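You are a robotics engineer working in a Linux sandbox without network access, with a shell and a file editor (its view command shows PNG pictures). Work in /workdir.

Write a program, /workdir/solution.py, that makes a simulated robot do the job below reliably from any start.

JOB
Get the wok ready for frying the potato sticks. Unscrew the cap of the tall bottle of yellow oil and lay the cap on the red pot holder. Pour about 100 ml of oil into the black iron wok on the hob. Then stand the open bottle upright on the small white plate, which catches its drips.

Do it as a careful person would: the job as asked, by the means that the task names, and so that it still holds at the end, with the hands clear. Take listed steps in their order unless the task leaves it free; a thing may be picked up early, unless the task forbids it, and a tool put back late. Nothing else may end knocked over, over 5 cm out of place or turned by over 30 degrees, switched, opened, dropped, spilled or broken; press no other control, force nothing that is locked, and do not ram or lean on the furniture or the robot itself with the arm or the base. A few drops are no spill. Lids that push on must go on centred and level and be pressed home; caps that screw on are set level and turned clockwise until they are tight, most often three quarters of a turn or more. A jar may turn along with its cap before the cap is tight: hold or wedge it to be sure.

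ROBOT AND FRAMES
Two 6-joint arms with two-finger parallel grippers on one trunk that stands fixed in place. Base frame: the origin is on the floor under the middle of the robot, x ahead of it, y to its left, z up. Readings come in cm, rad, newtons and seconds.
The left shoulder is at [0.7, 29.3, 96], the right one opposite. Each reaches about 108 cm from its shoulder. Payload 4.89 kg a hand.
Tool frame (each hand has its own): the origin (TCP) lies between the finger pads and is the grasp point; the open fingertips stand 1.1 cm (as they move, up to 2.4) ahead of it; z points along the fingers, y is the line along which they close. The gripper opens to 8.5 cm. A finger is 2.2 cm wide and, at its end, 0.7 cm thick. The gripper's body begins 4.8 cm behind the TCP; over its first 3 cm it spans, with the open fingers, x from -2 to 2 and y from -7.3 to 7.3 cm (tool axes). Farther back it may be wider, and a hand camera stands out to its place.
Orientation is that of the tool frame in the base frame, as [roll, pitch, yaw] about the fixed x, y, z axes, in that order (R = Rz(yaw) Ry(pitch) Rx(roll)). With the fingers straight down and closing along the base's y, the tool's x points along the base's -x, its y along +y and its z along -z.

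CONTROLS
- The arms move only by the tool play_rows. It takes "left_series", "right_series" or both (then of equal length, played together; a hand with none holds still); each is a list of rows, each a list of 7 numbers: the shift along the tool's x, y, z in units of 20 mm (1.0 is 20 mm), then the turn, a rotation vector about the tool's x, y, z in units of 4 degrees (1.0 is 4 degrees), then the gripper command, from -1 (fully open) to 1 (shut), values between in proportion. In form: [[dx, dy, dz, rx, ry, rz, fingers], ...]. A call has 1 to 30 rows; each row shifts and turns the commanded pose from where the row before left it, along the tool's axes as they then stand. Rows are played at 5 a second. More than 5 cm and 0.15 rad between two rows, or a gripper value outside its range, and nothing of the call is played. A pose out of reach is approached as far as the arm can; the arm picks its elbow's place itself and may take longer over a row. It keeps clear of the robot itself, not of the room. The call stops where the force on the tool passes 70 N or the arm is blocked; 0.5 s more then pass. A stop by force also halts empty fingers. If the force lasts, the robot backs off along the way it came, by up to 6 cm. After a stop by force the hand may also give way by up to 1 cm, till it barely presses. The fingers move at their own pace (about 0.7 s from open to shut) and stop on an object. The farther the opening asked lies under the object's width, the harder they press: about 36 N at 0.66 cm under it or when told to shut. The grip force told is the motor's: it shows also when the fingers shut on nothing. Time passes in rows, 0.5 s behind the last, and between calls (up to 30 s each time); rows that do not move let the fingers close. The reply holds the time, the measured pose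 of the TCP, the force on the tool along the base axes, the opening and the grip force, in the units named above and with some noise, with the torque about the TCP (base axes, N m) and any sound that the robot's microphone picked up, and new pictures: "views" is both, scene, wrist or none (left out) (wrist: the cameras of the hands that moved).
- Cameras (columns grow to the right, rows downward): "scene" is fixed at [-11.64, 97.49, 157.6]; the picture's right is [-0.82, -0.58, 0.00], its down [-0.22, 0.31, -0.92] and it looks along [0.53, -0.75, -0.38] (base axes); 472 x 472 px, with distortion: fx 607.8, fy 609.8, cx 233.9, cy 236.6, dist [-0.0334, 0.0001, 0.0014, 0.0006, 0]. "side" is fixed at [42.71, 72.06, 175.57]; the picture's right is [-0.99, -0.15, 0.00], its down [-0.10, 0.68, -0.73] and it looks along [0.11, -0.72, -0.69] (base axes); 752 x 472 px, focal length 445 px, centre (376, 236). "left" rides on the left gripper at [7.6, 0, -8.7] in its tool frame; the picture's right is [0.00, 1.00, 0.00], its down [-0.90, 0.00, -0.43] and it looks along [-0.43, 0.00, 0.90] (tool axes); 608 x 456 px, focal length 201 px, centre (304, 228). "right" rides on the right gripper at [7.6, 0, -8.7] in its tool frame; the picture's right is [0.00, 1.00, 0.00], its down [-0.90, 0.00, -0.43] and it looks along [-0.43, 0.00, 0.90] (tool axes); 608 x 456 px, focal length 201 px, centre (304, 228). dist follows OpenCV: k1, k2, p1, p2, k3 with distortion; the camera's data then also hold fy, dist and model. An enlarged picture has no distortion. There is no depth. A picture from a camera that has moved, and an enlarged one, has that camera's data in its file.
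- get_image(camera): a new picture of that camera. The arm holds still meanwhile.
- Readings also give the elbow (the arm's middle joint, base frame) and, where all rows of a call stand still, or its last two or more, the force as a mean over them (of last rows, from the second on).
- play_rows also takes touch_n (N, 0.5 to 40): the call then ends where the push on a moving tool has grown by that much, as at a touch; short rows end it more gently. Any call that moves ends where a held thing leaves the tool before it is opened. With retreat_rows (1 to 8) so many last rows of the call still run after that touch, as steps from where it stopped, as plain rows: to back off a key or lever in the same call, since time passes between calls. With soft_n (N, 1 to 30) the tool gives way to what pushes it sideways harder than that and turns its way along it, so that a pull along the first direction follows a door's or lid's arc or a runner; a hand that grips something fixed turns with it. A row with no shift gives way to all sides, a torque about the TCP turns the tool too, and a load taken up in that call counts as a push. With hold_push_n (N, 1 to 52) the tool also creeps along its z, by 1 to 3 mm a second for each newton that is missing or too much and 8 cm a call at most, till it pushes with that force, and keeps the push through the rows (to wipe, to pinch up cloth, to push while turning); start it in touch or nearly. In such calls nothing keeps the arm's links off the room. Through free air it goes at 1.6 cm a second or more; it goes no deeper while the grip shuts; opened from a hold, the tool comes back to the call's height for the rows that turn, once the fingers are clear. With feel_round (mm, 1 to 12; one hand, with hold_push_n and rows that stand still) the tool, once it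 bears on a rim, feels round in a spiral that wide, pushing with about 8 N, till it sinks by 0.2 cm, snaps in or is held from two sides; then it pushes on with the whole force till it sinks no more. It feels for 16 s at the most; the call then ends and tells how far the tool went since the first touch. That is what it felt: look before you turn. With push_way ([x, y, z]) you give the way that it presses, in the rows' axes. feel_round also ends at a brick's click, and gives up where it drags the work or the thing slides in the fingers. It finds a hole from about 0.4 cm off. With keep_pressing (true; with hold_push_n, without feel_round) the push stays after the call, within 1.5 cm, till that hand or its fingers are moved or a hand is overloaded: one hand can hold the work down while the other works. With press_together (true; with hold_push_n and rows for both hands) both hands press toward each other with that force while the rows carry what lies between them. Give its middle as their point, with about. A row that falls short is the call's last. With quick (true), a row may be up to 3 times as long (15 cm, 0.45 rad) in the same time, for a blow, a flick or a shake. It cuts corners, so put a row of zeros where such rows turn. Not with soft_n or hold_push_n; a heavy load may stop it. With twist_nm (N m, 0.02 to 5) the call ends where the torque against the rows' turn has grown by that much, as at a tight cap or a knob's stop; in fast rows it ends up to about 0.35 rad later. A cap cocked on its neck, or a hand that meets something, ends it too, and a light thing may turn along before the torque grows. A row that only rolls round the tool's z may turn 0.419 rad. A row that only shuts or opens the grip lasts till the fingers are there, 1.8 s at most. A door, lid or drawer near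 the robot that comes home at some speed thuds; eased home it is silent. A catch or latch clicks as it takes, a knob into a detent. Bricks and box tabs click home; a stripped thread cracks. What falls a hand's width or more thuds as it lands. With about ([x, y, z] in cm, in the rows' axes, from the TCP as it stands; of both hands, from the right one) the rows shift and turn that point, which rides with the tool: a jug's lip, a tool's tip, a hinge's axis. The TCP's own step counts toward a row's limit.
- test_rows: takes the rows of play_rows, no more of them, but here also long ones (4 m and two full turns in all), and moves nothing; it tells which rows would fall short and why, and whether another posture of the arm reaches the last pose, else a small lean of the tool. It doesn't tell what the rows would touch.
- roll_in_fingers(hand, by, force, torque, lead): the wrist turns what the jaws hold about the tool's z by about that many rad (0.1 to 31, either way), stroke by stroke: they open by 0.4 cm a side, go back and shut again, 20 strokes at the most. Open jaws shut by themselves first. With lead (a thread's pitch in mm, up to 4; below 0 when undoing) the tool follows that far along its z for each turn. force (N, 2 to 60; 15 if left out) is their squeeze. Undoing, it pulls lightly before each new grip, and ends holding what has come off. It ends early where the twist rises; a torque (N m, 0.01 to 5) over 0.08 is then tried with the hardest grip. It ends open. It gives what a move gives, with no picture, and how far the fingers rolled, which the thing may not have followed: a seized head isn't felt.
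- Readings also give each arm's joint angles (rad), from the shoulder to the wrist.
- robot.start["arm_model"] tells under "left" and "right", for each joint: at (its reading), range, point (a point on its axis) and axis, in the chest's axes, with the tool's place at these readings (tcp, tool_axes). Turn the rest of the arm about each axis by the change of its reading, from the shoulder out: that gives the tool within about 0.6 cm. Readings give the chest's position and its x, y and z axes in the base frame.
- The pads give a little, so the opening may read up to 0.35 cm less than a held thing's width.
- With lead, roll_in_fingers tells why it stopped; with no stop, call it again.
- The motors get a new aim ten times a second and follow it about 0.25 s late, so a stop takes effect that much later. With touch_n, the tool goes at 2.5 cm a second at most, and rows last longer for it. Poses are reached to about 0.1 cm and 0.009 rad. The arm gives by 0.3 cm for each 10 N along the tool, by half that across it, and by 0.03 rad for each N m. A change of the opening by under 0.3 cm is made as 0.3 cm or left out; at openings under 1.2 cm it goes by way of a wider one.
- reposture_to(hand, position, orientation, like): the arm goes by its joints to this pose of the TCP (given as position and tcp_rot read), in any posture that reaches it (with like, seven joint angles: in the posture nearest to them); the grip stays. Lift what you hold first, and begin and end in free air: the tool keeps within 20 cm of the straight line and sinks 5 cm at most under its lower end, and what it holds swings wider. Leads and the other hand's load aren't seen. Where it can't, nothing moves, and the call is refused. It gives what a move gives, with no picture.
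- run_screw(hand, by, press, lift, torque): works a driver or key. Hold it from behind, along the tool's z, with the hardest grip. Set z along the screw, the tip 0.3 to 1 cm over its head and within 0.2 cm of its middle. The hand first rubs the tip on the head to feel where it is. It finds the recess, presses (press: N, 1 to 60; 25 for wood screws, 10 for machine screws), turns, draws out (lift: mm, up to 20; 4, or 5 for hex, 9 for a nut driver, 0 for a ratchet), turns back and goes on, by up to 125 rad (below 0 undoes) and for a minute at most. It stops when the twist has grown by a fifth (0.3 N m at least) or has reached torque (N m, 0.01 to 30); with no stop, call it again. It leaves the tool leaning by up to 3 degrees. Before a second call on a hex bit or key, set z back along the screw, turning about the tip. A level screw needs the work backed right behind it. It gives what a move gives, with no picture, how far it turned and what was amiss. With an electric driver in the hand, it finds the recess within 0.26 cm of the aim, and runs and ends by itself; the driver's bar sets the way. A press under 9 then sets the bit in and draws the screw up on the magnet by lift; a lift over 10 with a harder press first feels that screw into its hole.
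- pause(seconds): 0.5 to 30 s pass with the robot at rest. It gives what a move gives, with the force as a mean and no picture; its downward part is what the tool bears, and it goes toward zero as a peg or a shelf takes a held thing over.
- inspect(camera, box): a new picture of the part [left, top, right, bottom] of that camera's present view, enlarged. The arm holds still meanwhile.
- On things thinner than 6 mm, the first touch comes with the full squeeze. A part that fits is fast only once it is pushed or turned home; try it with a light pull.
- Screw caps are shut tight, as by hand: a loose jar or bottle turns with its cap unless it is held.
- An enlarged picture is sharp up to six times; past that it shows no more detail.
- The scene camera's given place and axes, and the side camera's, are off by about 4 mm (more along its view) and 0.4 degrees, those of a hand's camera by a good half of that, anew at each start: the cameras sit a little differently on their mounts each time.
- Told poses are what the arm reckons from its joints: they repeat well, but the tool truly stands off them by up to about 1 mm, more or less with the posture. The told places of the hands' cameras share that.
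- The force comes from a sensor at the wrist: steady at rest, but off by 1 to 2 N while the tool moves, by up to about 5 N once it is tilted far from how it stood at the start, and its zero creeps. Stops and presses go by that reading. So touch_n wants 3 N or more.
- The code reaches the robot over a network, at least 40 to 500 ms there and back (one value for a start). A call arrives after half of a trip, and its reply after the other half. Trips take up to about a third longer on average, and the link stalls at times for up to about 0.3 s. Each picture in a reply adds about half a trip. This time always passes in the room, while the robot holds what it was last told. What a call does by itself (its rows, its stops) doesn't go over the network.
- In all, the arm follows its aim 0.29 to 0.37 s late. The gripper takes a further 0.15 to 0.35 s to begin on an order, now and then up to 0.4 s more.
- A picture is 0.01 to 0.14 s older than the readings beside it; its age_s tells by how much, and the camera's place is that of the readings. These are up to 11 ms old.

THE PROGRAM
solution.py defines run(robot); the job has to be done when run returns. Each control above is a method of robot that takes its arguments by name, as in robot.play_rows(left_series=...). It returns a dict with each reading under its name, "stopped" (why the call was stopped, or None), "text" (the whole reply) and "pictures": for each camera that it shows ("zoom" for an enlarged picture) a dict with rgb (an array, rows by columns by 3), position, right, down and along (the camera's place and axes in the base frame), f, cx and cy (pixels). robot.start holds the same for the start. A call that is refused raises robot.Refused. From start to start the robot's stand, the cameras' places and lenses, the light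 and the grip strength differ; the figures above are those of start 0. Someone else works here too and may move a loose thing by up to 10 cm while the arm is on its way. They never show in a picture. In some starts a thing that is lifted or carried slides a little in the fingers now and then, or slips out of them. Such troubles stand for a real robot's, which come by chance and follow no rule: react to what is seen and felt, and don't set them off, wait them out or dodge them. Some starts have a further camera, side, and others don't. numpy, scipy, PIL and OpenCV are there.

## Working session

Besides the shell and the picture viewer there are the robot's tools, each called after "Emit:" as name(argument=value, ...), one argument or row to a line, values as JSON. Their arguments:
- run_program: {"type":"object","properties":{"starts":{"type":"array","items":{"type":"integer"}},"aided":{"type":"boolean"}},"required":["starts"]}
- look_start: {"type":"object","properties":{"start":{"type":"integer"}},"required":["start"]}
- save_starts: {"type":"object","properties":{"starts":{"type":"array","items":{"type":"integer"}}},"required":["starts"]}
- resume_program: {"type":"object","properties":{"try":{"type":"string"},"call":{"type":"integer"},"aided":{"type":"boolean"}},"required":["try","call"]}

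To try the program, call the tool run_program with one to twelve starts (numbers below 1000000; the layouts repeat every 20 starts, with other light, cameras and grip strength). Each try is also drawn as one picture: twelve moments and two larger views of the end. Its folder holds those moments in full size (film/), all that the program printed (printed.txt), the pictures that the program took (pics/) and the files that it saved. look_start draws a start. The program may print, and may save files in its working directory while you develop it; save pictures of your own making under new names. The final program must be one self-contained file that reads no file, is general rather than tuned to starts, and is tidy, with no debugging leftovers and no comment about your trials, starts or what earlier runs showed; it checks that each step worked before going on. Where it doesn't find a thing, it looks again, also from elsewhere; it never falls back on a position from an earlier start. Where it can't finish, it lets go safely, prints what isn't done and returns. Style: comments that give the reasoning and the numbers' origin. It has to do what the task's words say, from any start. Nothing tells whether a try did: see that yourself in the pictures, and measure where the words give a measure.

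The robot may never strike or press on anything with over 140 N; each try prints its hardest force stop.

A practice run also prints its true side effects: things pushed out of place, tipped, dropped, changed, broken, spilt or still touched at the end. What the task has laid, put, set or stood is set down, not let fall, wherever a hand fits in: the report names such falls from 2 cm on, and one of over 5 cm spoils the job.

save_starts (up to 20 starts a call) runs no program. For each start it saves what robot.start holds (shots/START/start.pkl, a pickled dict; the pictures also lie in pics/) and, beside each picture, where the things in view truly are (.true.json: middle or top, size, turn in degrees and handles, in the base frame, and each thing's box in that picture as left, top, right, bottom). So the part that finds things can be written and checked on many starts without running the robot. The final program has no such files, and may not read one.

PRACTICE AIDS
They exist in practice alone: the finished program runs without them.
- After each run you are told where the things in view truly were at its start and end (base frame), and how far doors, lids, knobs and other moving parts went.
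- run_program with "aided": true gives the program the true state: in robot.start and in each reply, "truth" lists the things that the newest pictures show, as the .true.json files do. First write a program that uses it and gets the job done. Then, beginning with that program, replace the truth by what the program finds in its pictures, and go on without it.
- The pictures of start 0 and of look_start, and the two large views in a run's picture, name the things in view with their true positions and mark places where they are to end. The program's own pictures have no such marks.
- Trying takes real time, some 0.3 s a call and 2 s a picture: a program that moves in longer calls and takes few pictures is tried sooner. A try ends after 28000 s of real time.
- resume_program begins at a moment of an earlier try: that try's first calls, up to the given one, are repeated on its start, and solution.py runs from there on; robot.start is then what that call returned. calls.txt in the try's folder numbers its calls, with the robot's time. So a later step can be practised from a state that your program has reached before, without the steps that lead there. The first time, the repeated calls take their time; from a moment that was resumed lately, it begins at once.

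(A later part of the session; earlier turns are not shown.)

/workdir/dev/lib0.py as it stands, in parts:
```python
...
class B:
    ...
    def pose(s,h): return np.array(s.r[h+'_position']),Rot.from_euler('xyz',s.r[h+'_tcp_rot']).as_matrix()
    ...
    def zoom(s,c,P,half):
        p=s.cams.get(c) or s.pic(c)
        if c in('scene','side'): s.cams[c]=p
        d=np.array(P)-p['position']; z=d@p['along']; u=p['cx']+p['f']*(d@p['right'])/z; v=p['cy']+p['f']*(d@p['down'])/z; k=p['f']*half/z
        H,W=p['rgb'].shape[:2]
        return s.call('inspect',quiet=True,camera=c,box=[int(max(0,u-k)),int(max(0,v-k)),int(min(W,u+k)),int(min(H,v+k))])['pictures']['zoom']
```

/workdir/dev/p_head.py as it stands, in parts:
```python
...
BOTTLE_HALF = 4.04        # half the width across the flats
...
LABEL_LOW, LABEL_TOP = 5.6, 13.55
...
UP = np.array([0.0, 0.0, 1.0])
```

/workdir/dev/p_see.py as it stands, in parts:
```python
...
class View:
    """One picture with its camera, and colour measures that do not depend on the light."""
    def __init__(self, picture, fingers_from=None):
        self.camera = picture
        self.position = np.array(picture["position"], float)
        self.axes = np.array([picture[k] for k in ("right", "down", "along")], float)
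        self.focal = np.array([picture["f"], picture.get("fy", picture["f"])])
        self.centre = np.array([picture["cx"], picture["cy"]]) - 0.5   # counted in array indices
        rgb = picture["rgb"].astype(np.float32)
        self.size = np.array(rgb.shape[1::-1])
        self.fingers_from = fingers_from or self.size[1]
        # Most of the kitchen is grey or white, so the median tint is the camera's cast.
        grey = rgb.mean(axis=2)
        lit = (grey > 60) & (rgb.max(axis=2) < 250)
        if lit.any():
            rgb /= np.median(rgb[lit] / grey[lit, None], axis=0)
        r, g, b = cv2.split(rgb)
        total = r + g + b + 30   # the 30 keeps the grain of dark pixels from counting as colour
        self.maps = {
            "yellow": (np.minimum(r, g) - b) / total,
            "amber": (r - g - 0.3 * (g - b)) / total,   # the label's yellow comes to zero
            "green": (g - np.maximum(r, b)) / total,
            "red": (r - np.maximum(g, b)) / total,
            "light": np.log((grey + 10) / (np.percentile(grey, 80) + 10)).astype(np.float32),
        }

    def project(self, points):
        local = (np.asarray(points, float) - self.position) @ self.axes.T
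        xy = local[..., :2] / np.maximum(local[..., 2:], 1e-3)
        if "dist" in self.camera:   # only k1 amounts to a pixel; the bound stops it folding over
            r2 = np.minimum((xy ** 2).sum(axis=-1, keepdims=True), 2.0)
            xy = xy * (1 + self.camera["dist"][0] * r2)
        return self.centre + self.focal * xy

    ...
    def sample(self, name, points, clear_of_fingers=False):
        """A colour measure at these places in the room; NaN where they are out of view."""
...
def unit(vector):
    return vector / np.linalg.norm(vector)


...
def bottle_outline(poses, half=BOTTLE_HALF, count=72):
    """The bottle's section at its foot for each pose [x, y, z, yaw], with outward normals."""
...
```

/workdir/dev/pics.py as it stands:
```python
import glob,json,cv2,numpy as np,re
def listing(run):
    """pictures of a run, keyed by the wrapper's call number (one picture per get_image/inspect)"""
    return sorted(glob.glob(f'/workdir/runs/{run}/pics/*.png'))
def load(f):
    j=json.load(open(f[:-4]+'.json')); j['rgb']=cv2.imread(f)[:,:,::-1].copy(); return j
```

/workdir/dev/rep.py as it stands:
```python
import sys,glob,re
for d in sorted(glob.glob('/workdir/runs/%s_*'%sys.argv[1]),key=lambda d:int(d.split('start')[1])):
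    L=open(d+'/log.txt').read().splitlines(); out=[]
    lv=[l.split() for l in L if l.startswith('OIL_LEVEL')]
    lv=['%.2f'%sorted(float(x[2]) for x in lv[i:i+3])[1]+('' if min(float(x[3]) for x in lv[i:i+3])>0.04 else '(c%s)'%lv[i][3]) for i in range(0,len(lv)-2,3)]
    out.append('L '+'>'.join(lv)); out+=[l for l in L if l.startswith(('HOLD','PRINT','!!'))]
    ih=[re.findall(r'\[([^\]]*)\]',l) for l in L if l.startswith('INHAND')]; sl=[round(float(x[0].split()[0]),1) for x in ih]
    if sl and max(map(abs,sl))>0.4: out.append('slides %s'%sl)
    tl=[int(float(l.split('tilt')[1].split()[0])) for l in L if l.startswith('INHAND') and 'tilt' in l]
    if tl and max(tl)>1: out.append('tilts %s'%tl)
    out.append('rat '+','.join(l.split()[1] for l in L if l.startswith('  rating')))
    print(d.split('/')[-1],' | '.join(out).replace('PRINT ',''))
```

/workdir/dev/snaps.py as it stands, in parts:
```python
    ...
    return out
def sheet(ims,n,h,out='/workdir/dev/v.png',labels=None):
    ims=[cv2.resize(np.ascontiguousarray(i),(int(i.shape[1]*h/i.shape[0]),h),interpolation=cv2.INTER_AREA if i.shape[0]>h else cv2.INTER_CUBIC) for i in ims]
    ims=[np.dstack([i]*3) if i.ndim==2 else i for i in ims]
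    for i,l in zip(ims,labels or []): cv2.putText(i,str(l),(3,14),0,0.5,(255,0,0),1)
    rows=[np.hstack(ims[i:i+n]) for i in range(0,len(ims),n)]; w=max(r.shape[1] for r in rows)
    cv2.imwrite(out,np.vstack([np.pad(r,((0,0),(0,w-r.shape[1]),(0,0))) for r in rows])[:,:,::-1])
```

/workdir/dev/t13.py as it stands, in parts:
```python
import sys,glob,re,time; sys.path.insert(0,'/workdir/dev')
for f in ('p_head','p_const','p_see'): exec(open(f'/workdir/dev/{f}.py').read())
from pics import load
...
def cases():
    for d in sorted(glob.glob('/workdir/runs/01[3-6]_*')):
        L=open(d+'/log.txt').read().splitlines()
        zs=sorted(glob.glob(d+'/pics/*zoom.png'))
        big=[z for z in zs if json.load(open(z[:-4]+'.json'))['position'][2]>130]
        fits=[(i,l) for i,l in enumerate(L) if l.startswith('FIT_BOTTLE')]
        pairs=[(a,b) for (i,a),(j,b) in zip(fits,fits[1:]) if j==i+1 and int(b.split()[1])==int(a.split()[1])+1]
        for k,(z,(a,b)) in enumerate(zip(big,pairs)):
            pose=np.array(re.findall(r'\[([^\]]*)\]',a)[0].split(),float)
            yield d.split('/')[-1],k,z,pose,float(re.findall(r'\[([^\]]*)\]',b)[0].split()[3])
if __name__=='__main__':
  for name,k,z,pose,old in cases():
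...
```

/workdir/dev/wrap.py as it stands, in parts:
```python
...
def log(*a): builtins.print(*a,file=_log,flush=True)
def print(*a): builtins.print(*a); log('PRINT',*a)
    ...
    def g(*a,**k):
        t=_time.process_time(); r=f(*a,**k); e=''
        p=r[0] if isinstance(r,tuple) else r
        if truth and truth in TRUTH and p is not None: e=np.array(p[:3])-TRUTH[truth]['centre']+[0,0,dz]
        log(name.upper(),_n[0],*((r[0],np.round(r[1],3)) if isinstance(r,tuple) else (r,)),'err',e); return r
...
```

Emit:
run_program(
  starts=[20,21,22,23,24,25,26,27,28,29,30,31],
)

```text
start 20: the program ran to its end; ended at 221 s after 111 calls; force stops 0; side effects: none; picture: runs/017_start20/film.png
truly, at the start (base frame, cm): sunflower oil bottle middle [60.0, 7.0, 103.6], turned -90.0 degrees; iron wok middle [79.0, -23.5, 100.0], turned 38.0 degrees; side plate middle [56.0, 27.0, 91.0], turned -90.0 degrees; lid middle [60.0, 7.0, 116.7], turned -90.0 degrees; pot holder middle [51.0, -20.0, 90.6], turned 0.0 degrees
truly, at the end (base frame, cm): sunflower oil bottle middle [55.5, 26.9, 104.3], turned -78.0 degrees; iron wok middle [79.0, -23.5, 100.0], turned 38.0 degrees; side plate middle [56.0, 27.0, 91.0], turned -90.0 degrees; lid middle [50.8, -21.2, 91.9], turned 126.0 degrees; pot holder middle [51.0, -20.0, 90.6], turned 0.0 degrees; potato stick middle [74.0, 17.5, 93.3], turned 58.0 degrees; potato stick middle [76.1, 14.5, 92.9], turned -2.0 degrees; potato stick middle [75.6, 12.7, 92.2], turned -17.0 degrees; potato stick middle [76.9, 16.7, 92.3], turned -23.0 degrees
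truly, parts that move: top drawer slides from 0 (shut) to 475 (open) mm: 0 at the start, 0 to 0 on the way, 0 at the end; right lid clamp turns from 0 (shut) to 115 (open) degrees: -0 at the start, -0 to -0 on the way, -0 at the end
While laying the cap on the pot holder: stopped in row 13 (right hand): the held thing left the tool; the commanded pose is now the measured one.
Done: about 104 ml poured.

start 21: the program ran to its end; ended at 184 s after 85 calls; force stops 0; side effects: none; picture: runs/017_start21/film.png
truly, at the start (base frame, cm): sunflower oil bottle middle [65.0, 2.0, 103.6], turned -90.0 degrees; iron wok middle [84.0, -28.5, 100.0], turned 38.0 degrees; side plate middle [61.0, 22.0, 91.0], turned -90.0 degrees; lid middle [65.0, 2.0, 116.7], turned -90.0 degrees
truly, at the end (base frame, cm): sunflower oil bottle middle [60.8, 22.2, 104.3], turned -77.0 degrees; iron wok middle [84.0, -28.5, 100.0], turned 38.0 degrees; side plate middle [61.0, 22.0, 91.0], turned -90.0 degrees; lid middle [55.4, -26.2, 91.9], turned 101.0 degrees; pot holder middle [56.0, -25.1, 90.6], turned 0.0 degrees; potato stick middle [79.0, 12.5, 93.3], turned 58.0 degrees; potato stick middle [81.1, 9.5, 92.9], turned -2.0 degrees; potato stick middle [81.9, 11.7, 92.3], turned -23.0 degrees; potato stick middle [80.6, 7.7, 92.2], turned -17.0 degrees; potato stick middle [81.9, 10.8, 92.0], turned -21.0 degrees
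truly, parts that move: top drawer slides from 0 (shut) to 475 (open) mm: 0 at the start, 0 to 0 on the way, 0 at the end; right lid clamp turns from 0 (shut) to 115 (open) degrees: -0 at the start, -0 to -0 on the way, -0 at the end
Done: about 103 ml poured.

start 22: the program ran to its end; ended at 183 s after 100 calls; force stops 0; side effects: none; picture: runs/017_start22/film.png
truly, at the start (base frame, cm): sunflower oil bottle middle [65.0, 7.0, 103.6], turned -90.0 degrees; iron wok middle [84.0, -23.5, 100.0], turned 38.0 degrees; side plate middle [61.0, 27.0, 91.0], turned -90.0 degrees; lid middle [65.0, 7.0, 116.7], turned -90.0 degrees; pot holder middle [56.0, -20.0, 90.6], turned 0.0 degrees
truly, at the end (base frame, cm): sunflower oil bottle middle [60.6, 26.6, 104.3], turned -69.0 degrees; iron wok middle [84.0, -23.5, 100.0], turned 38.0 degrees; side plate middle [61.0, 27.0, 91.0], turned -90.0 degrees; lid middle [55.2, -21.0, 91.9], turned 78.0 degrees; pot holder middle [56.0, -20.0, 90.6], turned 0.0 degrees; potato stick middle [79.0, 17.5, 93.3], turned 58.0 degrees; potato stick middle [81.1, 14.5, 92.9], turned -2.0 degrees; potato stick middle [80.6, 12.7, 92.2], turned -17.0 degrees; potato stick middle [81.9, 16.7, 92.3], turned -23.0 degrees
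truly, parts that move: top drawer slides from 0 (shut) to 475 (open) mm: 0 at the start, 0 to 0 on the way, 0 at the end; right lid clamp turns from 0 (shut) to 115 (open) degrees: -0 at the start, -0 to -0 on the way, -0 at the end; front lid clamp turns from 0 (shut) to 115 (open) degrees: -0 at the start, -0 to -0 on the way, -0 at the end
Done: about 104 ml poured.

start 23: the program ran to its end; ended at 192 s after 120 calls; force stops 0; side effects: none; picture: runs/017_start23/film.png
truly, at the start (base frame, cm): sunflower oil bottle middle [60.0, 7.0, 103.6], turned -90.0 degrees; iron wok middle [79.0, -23.5, 100.0], turned 38.0 degrees; side plate middle [56.0, 27.0, 91.0], turned -90.0 degrees; lid middle [60.0, 7.0, 116.7], turned -90.0 degrees; pot holder middle [51.0, -20.0, 90.6], turned 0.0 degrees
truly, at the end (base frame, cm): sunflower oil bottle middle [56.0, 26.9, 104.3], turned -68.0 degrees; iron wok middle [79.0, -23.5, 100.0], turned 38.0 degrees; side plate middle [56.0, 27.0, 91.0], turned -90.0 degrees; lid middle [50.2, -20.9, 91.9], turned 101.0 degrees; pot holder middle [51.0, -20.0, 90.6], turned 0.0 degrees; potato stick middle [74.0, 17.5, 93.3], turned 58.0 degrees; potato stick middle [76.1, 14.5, 92.9], turned -2.0 degrees; potato stick middle [75.6, 12.7, 92.2], turned -17.0 degrees; potato stick middle [76.9, 16.7, 92.3], turned -23.0 degrees; potato stick middle [76.9, 15.8, 92.0], turned -21.0 degrees; potato stick middle [76.3, 13.6, 91.9], turned -15.0 degrees; scalloped glass bowl middle [77.0, 15.5, 92.6], turned -90.0 degrees
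truly, parts that move: top drawer slides from 0 (shut) to 475 (open) mm: 0 at the start, 0 to 0 on the way, 0 at the end; right lid clamp turns from 0 (shut) to 115 (open) degrees: -0 at the start, -0 to -0 on the way, -0 at the end
Done: about 93 ml poured.

start 24: the program ran to its end; ended at 152 s after 92 calls; force stops 0; side effects: none; picture: runs/017_start24/film.png
truly, at the start (base frame, cm): sunflower oil bottle middle [65.0, 2.0, 103.6], turned -90.0 degrees; iron wok middle [84.0, -28.5, 100.0], turned 38.0 degrees; side plate middle [61.0, 22.0, 91.0], turned -90.0 degrees; lid middle [65.0, 2.0, 116.7], turned -90.0 degrees
truly, at the end (base frame, cm): sunflower oil bottle middle [61.1, 21.9, 104.3], turned -74.0 degrees; iron wok middle [84.0, -28.5, 100.0], turned 38.0 degrees; side plate middle [61.0, 22.0, 91.0], turned -90.0 degrees; lid middle [55.4, -26.3, 91.9], turned 91.0 degrees; pot holder middle [56.0, -25.0, 90.6], turned 0.0 degrees; potato stick middle [79.0, 12.5, 93.3], turned 58.0 degrees; potato stick middle [81.1, 9.5, 92.9], turned -2.0 degrees
truly, parts that move: right lid clamp turns from 0 (shut) to 115 (open) degrees: -0 at the start, -0 to -0 on the way, -0 at the end; top drawer slides from 0 (shut) to 475 (open) mm: 0 at the start, 0 to 0 on the way, 0 at the end; second drawer slides from 0 (shut) to 475 (open) mm: 0 at the start, 0 to 0 on the way, 0 at the end; front lid clamp turns from 0 (shut) to 115 (open) degrees: -0 at the start, -0 to -0 on the way, -0 at the end
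Done: about 128 ml poured.

start 25: the program ran to its end; ended at 169 s after 100 calls; force stops 0; side effects: none; picture: runs/017_start25/film.png
truly, at the start (base frame, cm): sunflower oil bottle middle [65.0, 7.0, 103.6], turned -90.0 degrees; iron wok middle [84.0, -23.5, 100.0], turned 38.0 degrees; side plate middle [61.0, 27.0, 91.0], turned -90.0 degrees; lid middle [65.0, 7.0, 116.7], turned -90.0 degrees
truly, at the end (base frame, cm): sunflower oil bottle middle [60.6, 27.3, 104.3], turned -75.0 degrees; iron wok middle [84.0, -23.5, 100.0], turned 38.0 degrees; side plate middle [61.0, 27.0, 91.0], turned -90.0 degrees; lid middle [55.8, -21.0, 91.9], turned 87.0 degrees; pot holder middle [56.0, -20.0, 90.6], turned 0.0 degrees; potato stick middle [79.0, 17.5, 93.3], turned 58.0 degrees; potato stick middle [81.1, 14.5, 92.9], turned -2.0 degrees; potato stick middle [80.6, 12.7, 92.2], turned -17.0 degrees; potato stick middle [81.9, 16.7, 92.3], turned -23.0 degrees; potato stick middle [81.9, 15.8, 92.0], turned -20.0 degrees; scalloped glass bowl middle [82.0, 15.5, 92.6], turned -90.0 degrees; potato stick middle [81.3, 13.7, 91.9], turned -15.0 degrees; potato stick middle [82.6, 18.2, 92.0], turned -22.0 degrees; potato stick middle [81.7, 11.5, 92.5], turned -5.0 degrees
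truly, parts that move: top drawer slides from 0 (shut) to 475 (open) mm: 0 at the start, 0 to 0 on the way, 0 at the end; right lid clamp turns from 0 (shut) to 115 (open) degrees: -0 at the start, -0 to -0 on the way, -0 at the end
Done: about 99 ml poured.

start 26: the program ran to its end; ended at 162 s after 90 calls; force stops 0; side effects: none; picture: runs/017_start26/film.png
truly, at the start (base frame, cm): sunflower oil bottle middle [60.0, 7.0, 103.6], turned -90.0 degrees; iron wok middle [79.0, -23.5, 100.0], turned 38.0 degrees; side plate middle [56.0, 27.0, 91.0], turned -90.0 degrees; lid middle [60.0, 7.0, 116.7], turned -90.0 degrees; pot holder middle [51.0, -20.0, 90.6], turned 0.0 degrees
truly, at the end (base frame, cm): sunflower oil bottle middle [55.7, 26.8, 104.3], turned -74.0 degrees; iron wok middle [79.0, -23.5, 100.0], turned 38.0 degrees; side plate middle [56.0, 27.0, 91.0], turned -90.0 degrees; lid middle [50.2, -21.1, 91.9], turned 89.0 degrees; pot holder middle [51.0, -20.0, 90.6], turned 0.0 degrees; potato stick middle [74.0, 17.5, 93.3], turned 58.0 degrees; potato stick middle [76.1, 14.5, 92.9], turned -2.0 degrees; potato stick middle [75.6, 12.7, 92.2], turned -17.0 degrees; potato stick middle [76.9, 16.7, 92.3], turned -23.0 degrees; potato stick middle [76.9, 15.8, 92.0], turned -21.0 degrees
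truly, parts that move: right lid clamp turns from 0 (shut) to 115 (open) degrees: -0 at the start, -0 to -0 on the way, -0 at the end
Done: about 100 ml poured.

start 27: the program ran to its end; ended at 188 s after 100 calls; force stops 0; side effects: none; picture: runs/017_start27/film.png
truly, at the start (base frame, cm): sunflower oil bottle middle [65.0, 2.0, 103.6], turned -90.0 degrees; iron wok middle [84.0, -28.5, 100.0], turned 38.0 degrees; side plate middle [61.0, 22.0, 91.0], turned -90.0 degrees; lid middle [65.0, 2.0, 116.7], turned -90.0 degrees; pot holder middle [56.0, -25.0, 90.6], turned 0.0 degrees
truly, at the end (base frame, cm): sunflower oil bottle middle [60.1, 21.2, 104.3], turned -77.0 degrees; iron wok middle [84.0, -28.5, 100.0], turned 38.0 degrees; side plate middle [61.0, 22.0, 91.0], turned -90.0 degrees; lid middle [54.7, -26.2, 91.9], turned 102.0 degrees; pot holder middle [56.0, -25.0, 90.6], turned 0.0 degrees; potato stick middle [79.0, 12.5, 93.3], turned 58.0 degrees; potato stick middle [81.1, 9.5, 92.9], turned -3.0 degrees
truly, parts that move: top drawer slides from 0 (shut) to 475 (open) mm: 0 at the start, 0 to 0 on the way, 0 at the end; right lid clamp turns from 0 (shut) to 115 (open) degrees: -0 at the start, -0 to -0 on the way, -0 at the end
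Done: about 107 ml poured.

start 28: the program ran to its end; ended at 163 s after 99 calls; force stops 0; side effects: none; picture: runs/017_start28/film.png
truly, at the start (base frame, cm): sunflower oil bottle middle [65.0, 7.0, 103.6], turned -90.0 degrees; iron wok middle [84.0, -23.5, 100.0], turned 38.0 degrees; side plate middle [61.0, 27.0, 91.0], turned -90.0 degrees; lid middle [65.0, 7.0, 116.7], turned -90.0 degrees
truly, at the end (base frame, cm): sunflower oil bottle middle [61.5, 26.9, 104.3], turned -69.0 degrees; iron wok middle [84.0, -23.5, 100.0], turned 38.0 degrees; side plate middle [61.0, 27.0, 91.0], turned -90.0 degrees; lid middle [54.8, -21.0, 91.9], turned 98.0 degrees; pot holder middle [56.0, -20.0, 90.6], turned 0.0 degrees; potato stick middle [79.0, 17.5, 93.3], turned 58.0 degrees; potato stick middle [81.1, 14.5, 92.9], turned -3.0 degrees; potato stick middle [80.6, 12.7, 92.2], turned -17.0 degrees; potato stick middle [81.9, 16.7, 92.3], turned -23.0 degrees
truly, parts that move: top drawer slides from 0 (shut) to 475 (open) mm: 0 at the start, 0 to 0 on the way, 0 at the end; right lid clamp turns from 0 (shut) to 115 (open) degrees: -0 at the start, -0 to -0 on the way, -0 at the end; front lid clamp turns from 0 (shut) to 115 (open) degrees: -0 at the start, -0 to -0 on the way, -0 at the end
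Done: about 99 ml poured.

start 29: the program ran to its end; ended at 159 s after 97 calls; force stops 0; side effects: none; picture: runs/017_start29/film.png
truly, at the start (base frame, cm): sunflower oil bottle middle [65.0, 2.0, 103.6], turned -90.0 degrees; iron wok middle [84.0, -28.5, 100.0], turned 38.0 degrees; side plate middle [61.0, 22.0, 91.0], turned -90.0 degrees; lid middle [65.0, 2.0, 116.7], turned -90.0 degrees
truly, at the end (base frame, cm): sunflower oil bottle middle [61.4, 21.7, 104.3], turned -78.0 degrees; iron wok middle [84.0, -28.5, 100.0], turned 38.0 degrees; side plate middle [61.0, 22.0, 91.0], turned -90.0 degrees; lid middle [54.7, -26.1, 91.9], turned 78.0 degrees; pot holder middle [56.0, -25.0, 90.6], turned 0.0 degrees; potato stick middle [79.0, 12.5, 93.3], turned 58.0 degrees; potato stick middle [81.1, 9.5, 92.9], turned -3.0 degrees; potato stick middle [80.6, 7.7, 92.2], turned -17.0 degrees; potato stick middle [81.9, 11.7, 92.3], turned -23.0 degrees; potato stick middle [81.9, 10.8, 92.0], turned -21.0 degrees
truly, parts that move: top drawer slides from 0 (shut) to 475 (open) mm: 0 at the start, 0 to 0 on the way, 0 at the end; right lid clamp turns from 0 (shut) to 115 (open) degrees: -0 at the start, -0 to -0 on the way, -0 at the end; front lid clamp turns from 0 (shut) to 115 (open) degrees: -0 at the start, -0 to -0 on the way, -0 at the end
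Done: about 103 ml poured.

start 30: the program ran to its end; ended at 193 s after 87 calls; force stops 0; side effects: none; picture: runs/017_start30/film.png
truly, at the start (base frame, cm): sunflower oil bottle middle [65.0, 7.0, 103.6], turned -90.0 degrees; iron wok middle [84.0, -23.5, 100.0], turned 38.0 degrees; side plate middle [61.0, 27.0, 91.0], turned -90.0 degrees; lid middle [65.0, 7.0, 116.7], turned -90.0 degrees; pot holder middle [56.0, -20.0, 90.6], turned 0.0 degrees
truly, at the end (base frame, cm): sunflower oil bottle middle [60.9, 27.0, 104.3], turned -73.0 degrees; iron wok middle [84.0, -23.5, 100.0], turned 38.0 degrees; side plate middle [61.0, 27.0, 91.0], turned -90.0 degrees; lid middle [55.9, -21.4, 91.9], turned 89.0 degrees; pot holder middle [56.0, -20.0, 90.6], turned 0.0 degrees; potato stick middle [79.0, 17.5, 93.3], turned 58.0 degrees; potato stick middle [81.1, 14.5, 92.9], turned -2.0 degrees; potato stick middle [80.6, 12.7, 92.2], turned -17.0 degrees; potato stick middle [81.9, 16.7, 92.3], turned -23.0 degrees; potato stick middle [81.9, 15.8, 92.0], turned -21.0 degrees; potato stick middle [81.3, 13.6, 91.9], turned -15.0 degrees; scalloped glass bowl middle [82.0, 15.5, 92.6], turned -90.0 degrees; potato stick middle [82.6, 18.2, 92.0], turned -22.0 degrees; potato stick middle [81.7, 11.5, 92.5], turned -5.0 degrees
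truly, parts that move: top drawer slides from 0 (shut) to 475 (open) mm: 0 at the start, 0 to 0 on the way, 0 at the end; right lid clamp turns from 0 (shut) to 115 (open) degrees: -0 at the start, -0 to -0 on the way, -0 at the end
Done: about 104 ml poured.

start 31: the program ran to its end; ended at 152 s after 88 calls; force stops 0; side effects: none; picture: runs/017_start31/film.png
truly, at the start (base frame, cm): sunflower oil bottle middle [65.0, 2.0, 103.6], turned -90.0 degrees; iron wok middle [84.0, -28.5, 100.0], turned 38.0 degrees; side plate middle [61.0, 22.0, 91.0], turned -90.0 degrees; lid middle [65.0, 2.0, 116.7], turned -90.0 degrees; pot holder middle [56.0, -25.0, 90.6], turned 0.0 degrees
truly, at the end (base frame, cm): sunflower oil bottle middle [61.4, 21.9, 104.3], turned -74.0 degrees; iron wok middle [84.0, -28.5, 100.0], turned 38.0 degrees; side plate middle [61.0, 22.0, 91.0], turned -90.0 degrees; lid middle [55.7, -26.3, 91.9], turned 101.0 degrees; pot holder middle [56.0, -25.0, 90.6], turned 0.0 degrees; potato stick middle [79.0, 12.5, 93.3], turned 58.0 degrees; potato stick middle [81.1, 9.5, 92.9], turned -2.0 degrees
truly, parts that move: top drawer slides from 0 (shut) to 475 (open) mm: 0 at the start, 0 to 0 on the way, 0 at the end; right lid clamp turns from 0 (shut) to 115 (open) degrees: -0 at the start, -0 to -0 on the way, -0 at the end
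Done: about 102 ml poured.
```

```bash
cd /workdir; python3 dev/rep.py 017 | sed 's/| rat.*//' | cut -c1-300; grep -B12 -A40 "^TIP" runs/017_start24/log.txt | cut -c1-130 | grep -v FIT_HELD; grep -B4 -A6 "held thing" runs/017_start20/log.txt | cut -c1-140 | head -14
```

```text
017_start20 L 11.64>9.58 | While laying the cap on the pot holder: stopped in row 13 (right hand): the held thing left the tool; the commanded pose is now the measured one. | HOLD 88.8 8.4 9.1 | Done: about 104 ml poured. | slides [-0.1, -0.1, -0.4, -0.4, -0.4, -0.4, -0.4, -0.4, -1.0, -0.9] 
017_start21 L 11.36>9.32 | HOLD 89.31 6.6 7.0 | Done: about 103 ml poured. 
017_start22 L 9.58>7.78>7.52(c0.039) | HOLD 91.03 9.0 8.5 | HOLD 90.97 2.0 2.4 | Done: about 104 ml poured. | slides [-0.1, -0.1, -0.1, -0.1, -0.1, -0.5, -0.5, -0.5, -0.4, -0.5, -0.4] 
017_start23 L 8.72>7.04>6.88 | HOLD 92.18 7.2 7.6 | HOLD 91.32 24.0 23.8 | Done: about 93 ml poured. | slides [-0.0, -0.0, -0.0, -0.0, -0.0, -0.1, -0.0, -0.0, -0.7, -0.5, -0.5] 
017_start24 L 9.46>6.92(c0.035) | HOLD 90.92 12.6 12.8 | Done: about 128 ml poured. | slides [-0.1, -0.1, -0.1, -0.1, -0.1, -0.1, -0.2, -0.6, -0.6, -0.6] 
017_start25 L 9.48>7.68>7.52 | HOLD 91.38 6.8 6.3 | HOLD 90.92 3.4 3.1 | Done: about 99 ml poured. 
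017_start26 L 9.70>7.72 | HOLD 90.69 12.0 11.4 | Done: about 100 ml poured. 
017_start27 L 10.82>8.70 | HOLD 89.43 12.2 12.9 | Done: about 107 ml poured. | slides [-0.1, -1.8, -1.8, 0.2, -0.1, -0.2, -0.1, -0.1, -0.2, -0.1, -0.2, -0.2, -0.2, -0.2] 
017_start28 L 10.08>8.12 | HOLD 90.52 8.6 8.6 | Done: about 99 ml poured. | slides [0.0, -3.2, -3.4, 0.2, -0.1, -0.1, -0.2, -0.2, -0.1, -0.5, -0.5, -1.0, -1.0, -1.0] 
017_start29 L 11.76>9.72 | HOLD 88.4 12.0 11.9 | Done: about 103 ml poured. | slides [-0.1, -0.2, -3.3, -3.3, 0.1, 0.0, -0.0, -0.0, -0.1, -0.1, -0.1, -0.1] 
017_start30 L 11.42>9.36 | HOLD 88.91 9.9 10.3 | Done: about 104 ml poured. 
017_start31 L 10.86>8.84 | HOLD 89.71 7.9 7.5 | Done: about 102 ml poured. | slides [-0.0, -0.1, -0.1, -0.1, -0.1, -0.1, -0.2, -0.4, -0.8, -0.9] 
INHAND [-0.06 -0.   -0.04] True
  47 play_rows left 97.5 [ 62.22  -0.15 119.  ] F [-1.7  2.1 -8.5] j 0 w 7.57 40.0 
  48 play_rows left 100.2 [ 80.08  -7.62 119.04] F [-1.9  2.1 -7.4] j 0 w 7.57 40.4 
INHAND [-0.15 -0.    0.11] True
  50 pause 102.9 -7.36
OIL_LEVEL 53 9.459999999999916 0.063 err 
OIL_LEVEL 53 9.459999999999916 0.063 err 
OIL_LEVEL 53 9.459999999999916 0.063 err 
  54 play_rows right 104.2 [ 44.96 -48.1  124.9 ] F [-1.  -1.8 -1.1] j -81 w 8.53 0.1 
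  rating 0.86
FIND_WOK 55 [ 84.12 -27.75 103.26] err 
TIP 9.46 100.0
  56 play_rows left 108.9 [ 81.56  -9.6  114.45] F [-1.7  1.9 -7.3] j -85 w 7.57 40.2 
  57 play_rows left 109.9 [ 81.51  -9.63 114.46] F [-1.7  2.6 -7.5] j -91 w 7.57 40.8 
  58 pause 111.0 -7.35
  59 pause 112.0 -7.18
  60 pause 113.1 -7.05
  61 pause 114.1 -7.01
  62 pause 115.2 -6.94
  63 pause 116.3 -6.85
  64 pause 117.3 -6.84
  65 pause 118.4 -6.77
  66 pause 119.5 -6.71
  67 pause 120.5 -6.73
  68 pause 121.6 -6.71
  69 pause 122.7 -6.66
HOLD 90.92 12.6 12.8
  70 play_rows left 126.7 [ 80.    -7.5  119.09] F [-1.5  2.6 -7.6] j 0 w 7.51 39.6 
  71 play_rows left 127.5 [ 79.4   -7.61 119.04] F [-1.8  2.5 -7. ] j 0 w 7.51 39.5 
INHAND [-0.21 -0.01 -0.09] True
  73 pause 130.3 -6.82
OIL_LEVEL 76 6.91999999999997 0.035 err 
OIL_LEVEL 76 6.91999999999997 0.035 err 
OIL_LEVEL 76 6.91999999999997 0.035 err 
  77 play_rows left 135.0 [ 60.91  21.94 119.17] F [-2.2  1.8 -6.7] j 0 w 7.51 39.8 
  78 play_rows right 138.2 [ 46.99 -11.95 125.83] F [-1.9 -2.3 -0.2] j -57 w 8.53 0.1 
  rating 0.96
FIND_PLATE 79 [60.95 22.1  90.46] err 
INHAND [-0.56 -0.14 -0.31] True
  81 play_rows left 140.4 [ 61.19  22.04 108.53] F [-2.1  1.7 -6.7] j 0 w 7.51 39.1 
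  82 play_rows right 141.3 [ 47.01 -11.86 125.72] F [-1.6 -2.5 -0.2] j -57 w 8.53 0.1 
  rating 0.74
FIND_PLATE 83 [60.93 21.82 90.46] err 
INHAND [-0.64 -0.02 -0.21] True
  85 play_rows left 142.7 [ 61.12  21.87 105.52] F [-1.5  1.4 -6.3] j 0 w 7.51 39.7 
  86 play_rows left 145.8 [ 61.15  21.85 102.61] F [-2.6  1.6 -6.5] j 0 w 7.51 38.9 {'stopped': "stopped in row 12 (left hand): th
INHAND [-0.6  -0.03 -0.19] True
  88 play_rows left 147.6 [ 61.15  21.85 102.62] F [-2.1  1.6 -3.1] j 0 w 8.47 0.1 
  30 play_rows right 55.5 [ 57.84   5.05 118.36] F [-0.7  0.  -0.1] j 31 w 3.64 23.4 
  31 roll_in_fingers right 79.9 [ 57.9    5.05 119.26] F [-0.5 -0.6 -1. ] j -149 w 3.64 39.8 {'stopped': 'it has come off its thread and is 
  32 play_rows right 82.4 [ 57.94   5.06 122.17] F [-0.2  0.  -0.4] j -149 w 3.64 24.6 
  33 play_rows right 85.0 [ 51.03 -20.81 122.23] F [ 0.   0.  -0.2] j -115 w 3.64 25.0 
  34 play_rows right 88.2 [ 53.19 -20.84 111.67] F [-0.2  0.5 -0.6] j -22 w 2.92 0.0 {'stopped': 'stopped in row 13 (right hand): the held t
PRINT While laying the cap on the pot holder: stopped in row 13 (right hand): the held thing left the tool; the commanded pose is now the me
  35 play_rows right 90.5 [ 53.23 -20.84 111.66] F [-0.2  0.1 -0.6] j -22 w 8.52 0.0 
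  36 play_rows right 92.3 [ 53.2  -20.85 122.59] F [-0.1 -0.2 -1.1] j -22 w 8.52 0.0 
  37 play_rows right 95.0 [ 58.47   5.02 122.59] F [-0.2  0.2 -0.6] j 31 w 8.52 0.0 
  39 play_rows right 97.3 [ 54.7   -7.93 122.55] F [-0.5  0.   0.2] j 22 w 8.52 0.0 
  41 play_rows right 99.7 [ 51.07 -20.82 122.57] F [-0.7  0.1  0.1] j 9 w 8.52 0.1 
  45 play_rows right 102.0 [ 50.31 -23.18 122.57] F [-0.7  0.1 -0.1] j 7 w 8.52 0.0 
```

```bash
cd /workdir; cat > dev/t15.py <<'EOF'
import sys,glob,re,json; sys.path.insert(0,'/workdir/dev')
for f in ('p_head','p_const','p_see'): exec(open(f'/workdir/dev/{f}.py').read())
from pics import load
np.set_printoptions(precision=2,suppress=True,linewidth=220)
def gauges(run):
    """(zoom file, pose, level, contrast) of each gauge"""
    L=open(f'/workdir/runs/{run}/log.txt').read().splitlines()
    zs=sorted(glob.glob(f'/workdir/runs/{run}/pics/*zoom.png')); k=-1; out=[]; n=0
    for l in L:
        if l.startswith('BOTTLE_YAW'): k+=1
        if l.startswith('FIT_HELD'): k+=1; pose=np.array(re.findall(r'\[([^\]]*)\]',l)[0].split(),float); n=0
        if l.startswith('OIL_LEVEL'):
            k+=1; n+=1
            if n==2: out.append((zs[k],pose,float(l.split()[2]),float(l.split()[3])))
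    return out
def draw(z,pose,lv):
    v=View(load(z)); im=cv2.imread(z)
    wall,normal=(a[0] for a in bottle_outline(pose[None],BOTTLE_HALF-0.15,240))
    for p in v.project(wall[::8]+lv*UP): cv2.circle(im,tuple(np.round(p).astype(int)),1,(255,0,0),-1)
    for p in v.project(bottle_outline(pose[None])[0][0][::2]+LABEL_TOP*UP): cv2.circle(im,tuple(np.round(p).astype(int)),1,(0,0,255),-1)
    cv2.putText(im,'%s %.2f'%(z.split('/')[-3],lv),(3,14),0,0.5,(0,0,255),1)
    return im
if __name__=='__main__':
    ims=[draw(*g[:3]) for r in sys.argv[1:] for g in gauges(r)]
    while len(ims)%3: ims.append(ims[0]*0)
    cv2.imwrite('/workdir/dev/v.png',np.vstack([np.hstack(ims[i:i+3]) for i in range(0,len(ims),3)]))
EOF
python3 dev/t15.py 017_start23 017_start24; grep -h ^OIL_LEVEL runs/01[67]*/log.txt | awk '{a[NR%3]=$3; if(NR%3==0){mx=a[0];mn=a[0];for(i in a){if(a[i]>mx)mx=a[i];if(a[i]<mn)mn=a[i]} printf "%.2f ",mx-mn}}'
```

```text
0.00 0.00 0.00 0.00 0.00 0.00 0.00 0.00 0.02 0.00 0.02 0.00 0.00 0.00 0.00 0.00 0.00 0.00 0.00 0.00 0.00 0.00 0.00 0.00 0.00 0.00 0.02 0.00 0.00 0.00 0.00 0.00 0.00 0.02 0.02 0.02 0.00 
```

View /workdir/dev/v.png

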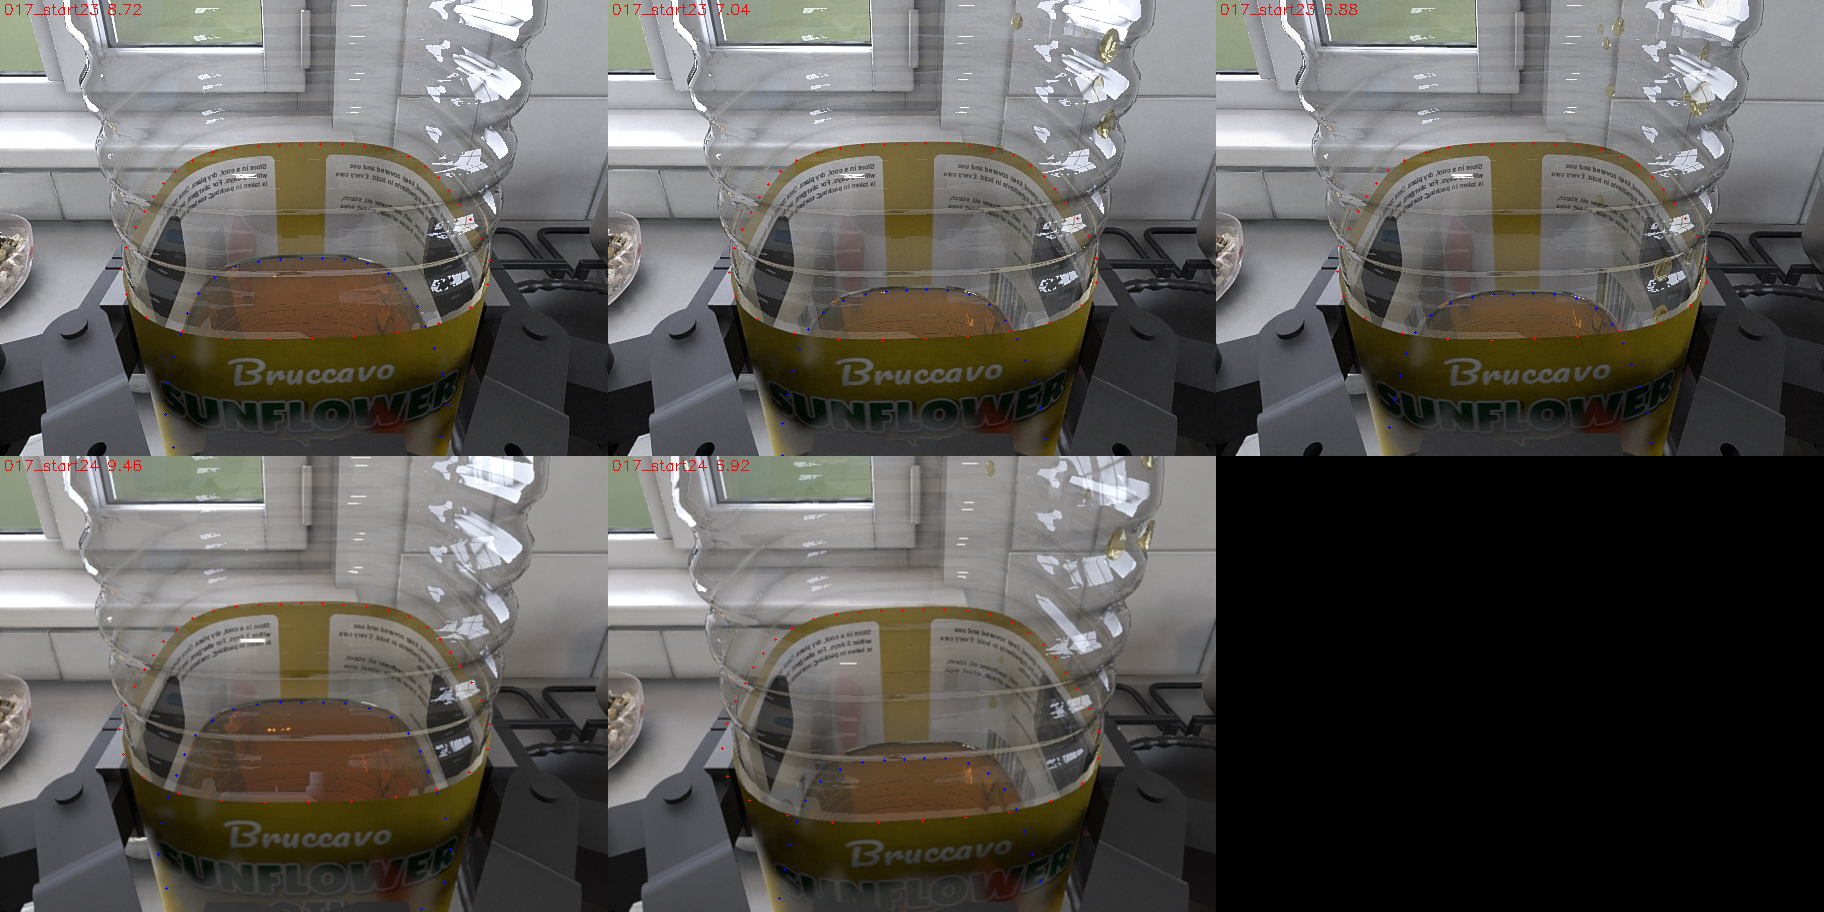

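```bash
cd /workdir; cat > dev/t16.py <<'EOF'
from t15 import *
import pickle,os
def allg():
    out=[]
    for d in sorted(glob.glob('/workdir/runs/01[7-9]_*')+glob.glob('/workdir/runs/02*_*')):
        out+=gauges(d.split('/')[-1])
    # older logs: the survey zoom is not logged as BOTTLE_YAW
    for d in sorted(glob.glob('/workdir/runs/01[36]_*')):
        L=open(d+'/log.txt').read().splitlines()
        zs=[z for z in sorted(glob.glob(d+'/pics/*zoom.png')) if json.load(open(z[:-4]+'.json'))['position'][2]<132]; k=-1;n=0
        for l in L:
            if l.startswith('FIT_HELD'): k+=1; pose=np.array(re.findall(r'\[([^\]]*)\]',l)[0].split(),float); n=0
            if l.startswith('OIL_LEVEL'):
                k+=1; n+=1
                if n==2: out.append((zs[k],pose,float(l.split()[2]),float(l.split()[3])))
    return out
def unrolled(v,pose,name,lim=0.5):
    wall,normal=(a[0] for a in bottle_outline(pose[None],BOTTLE_HALF-0.15,240))
    away=unit((pose[:3]-v.position)*[1,1,0]); ang=np.arctan2(normal[:,1],normal[:,0])
    sel=np.where(normal@away>lim)[0]; sel=sel[np.argsort(ang[sel])]
    H=np.arange(5.5,14,0.02)
    return H,np.nan_to_num(v.sample(name,wall[sel]+H[:,None,None]*UP))
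if __name__=='__main__':
    G=allg(); print(len(G)); ims=[]
    G=sorted(G,key=lambda g:g[3])[:14]
    for z,pose,lv,c in G:
        v=View(load(z)); H,A=unrolled(v,pose,'amber'); _,Lm=unrolled(v,pose,'light')
        a=np.clip(A/0.2*200+50,0,255)[::-1]; l=np.clip((Lm+1.5)*140,0,255)[::-1]
        im=cv2.cvtColor(cv2.resize(np.hstack([a,l]).astype(np.uint8),(220,425)),cv2.COLOR_GRAY2BGR)
        y=int(425-(lv-5.5)/0.02); im[y,:12]=im[y,104:116]=(0,0,255); cv2.putText(im,'%s %.3f'%(z.split('/')[-3][1:].replace('_start','/'),c),(3,14),0,0.5,(0,255,255),1); ims.append(im)
    cv2.imwrite('/workdir/dev/v.png',np.vstack([np.hstack(ims[i:i+7]) for i in range(0,len(ims),7)]))
EOF
cd dev; python3 t16.py
```

```text
60
```

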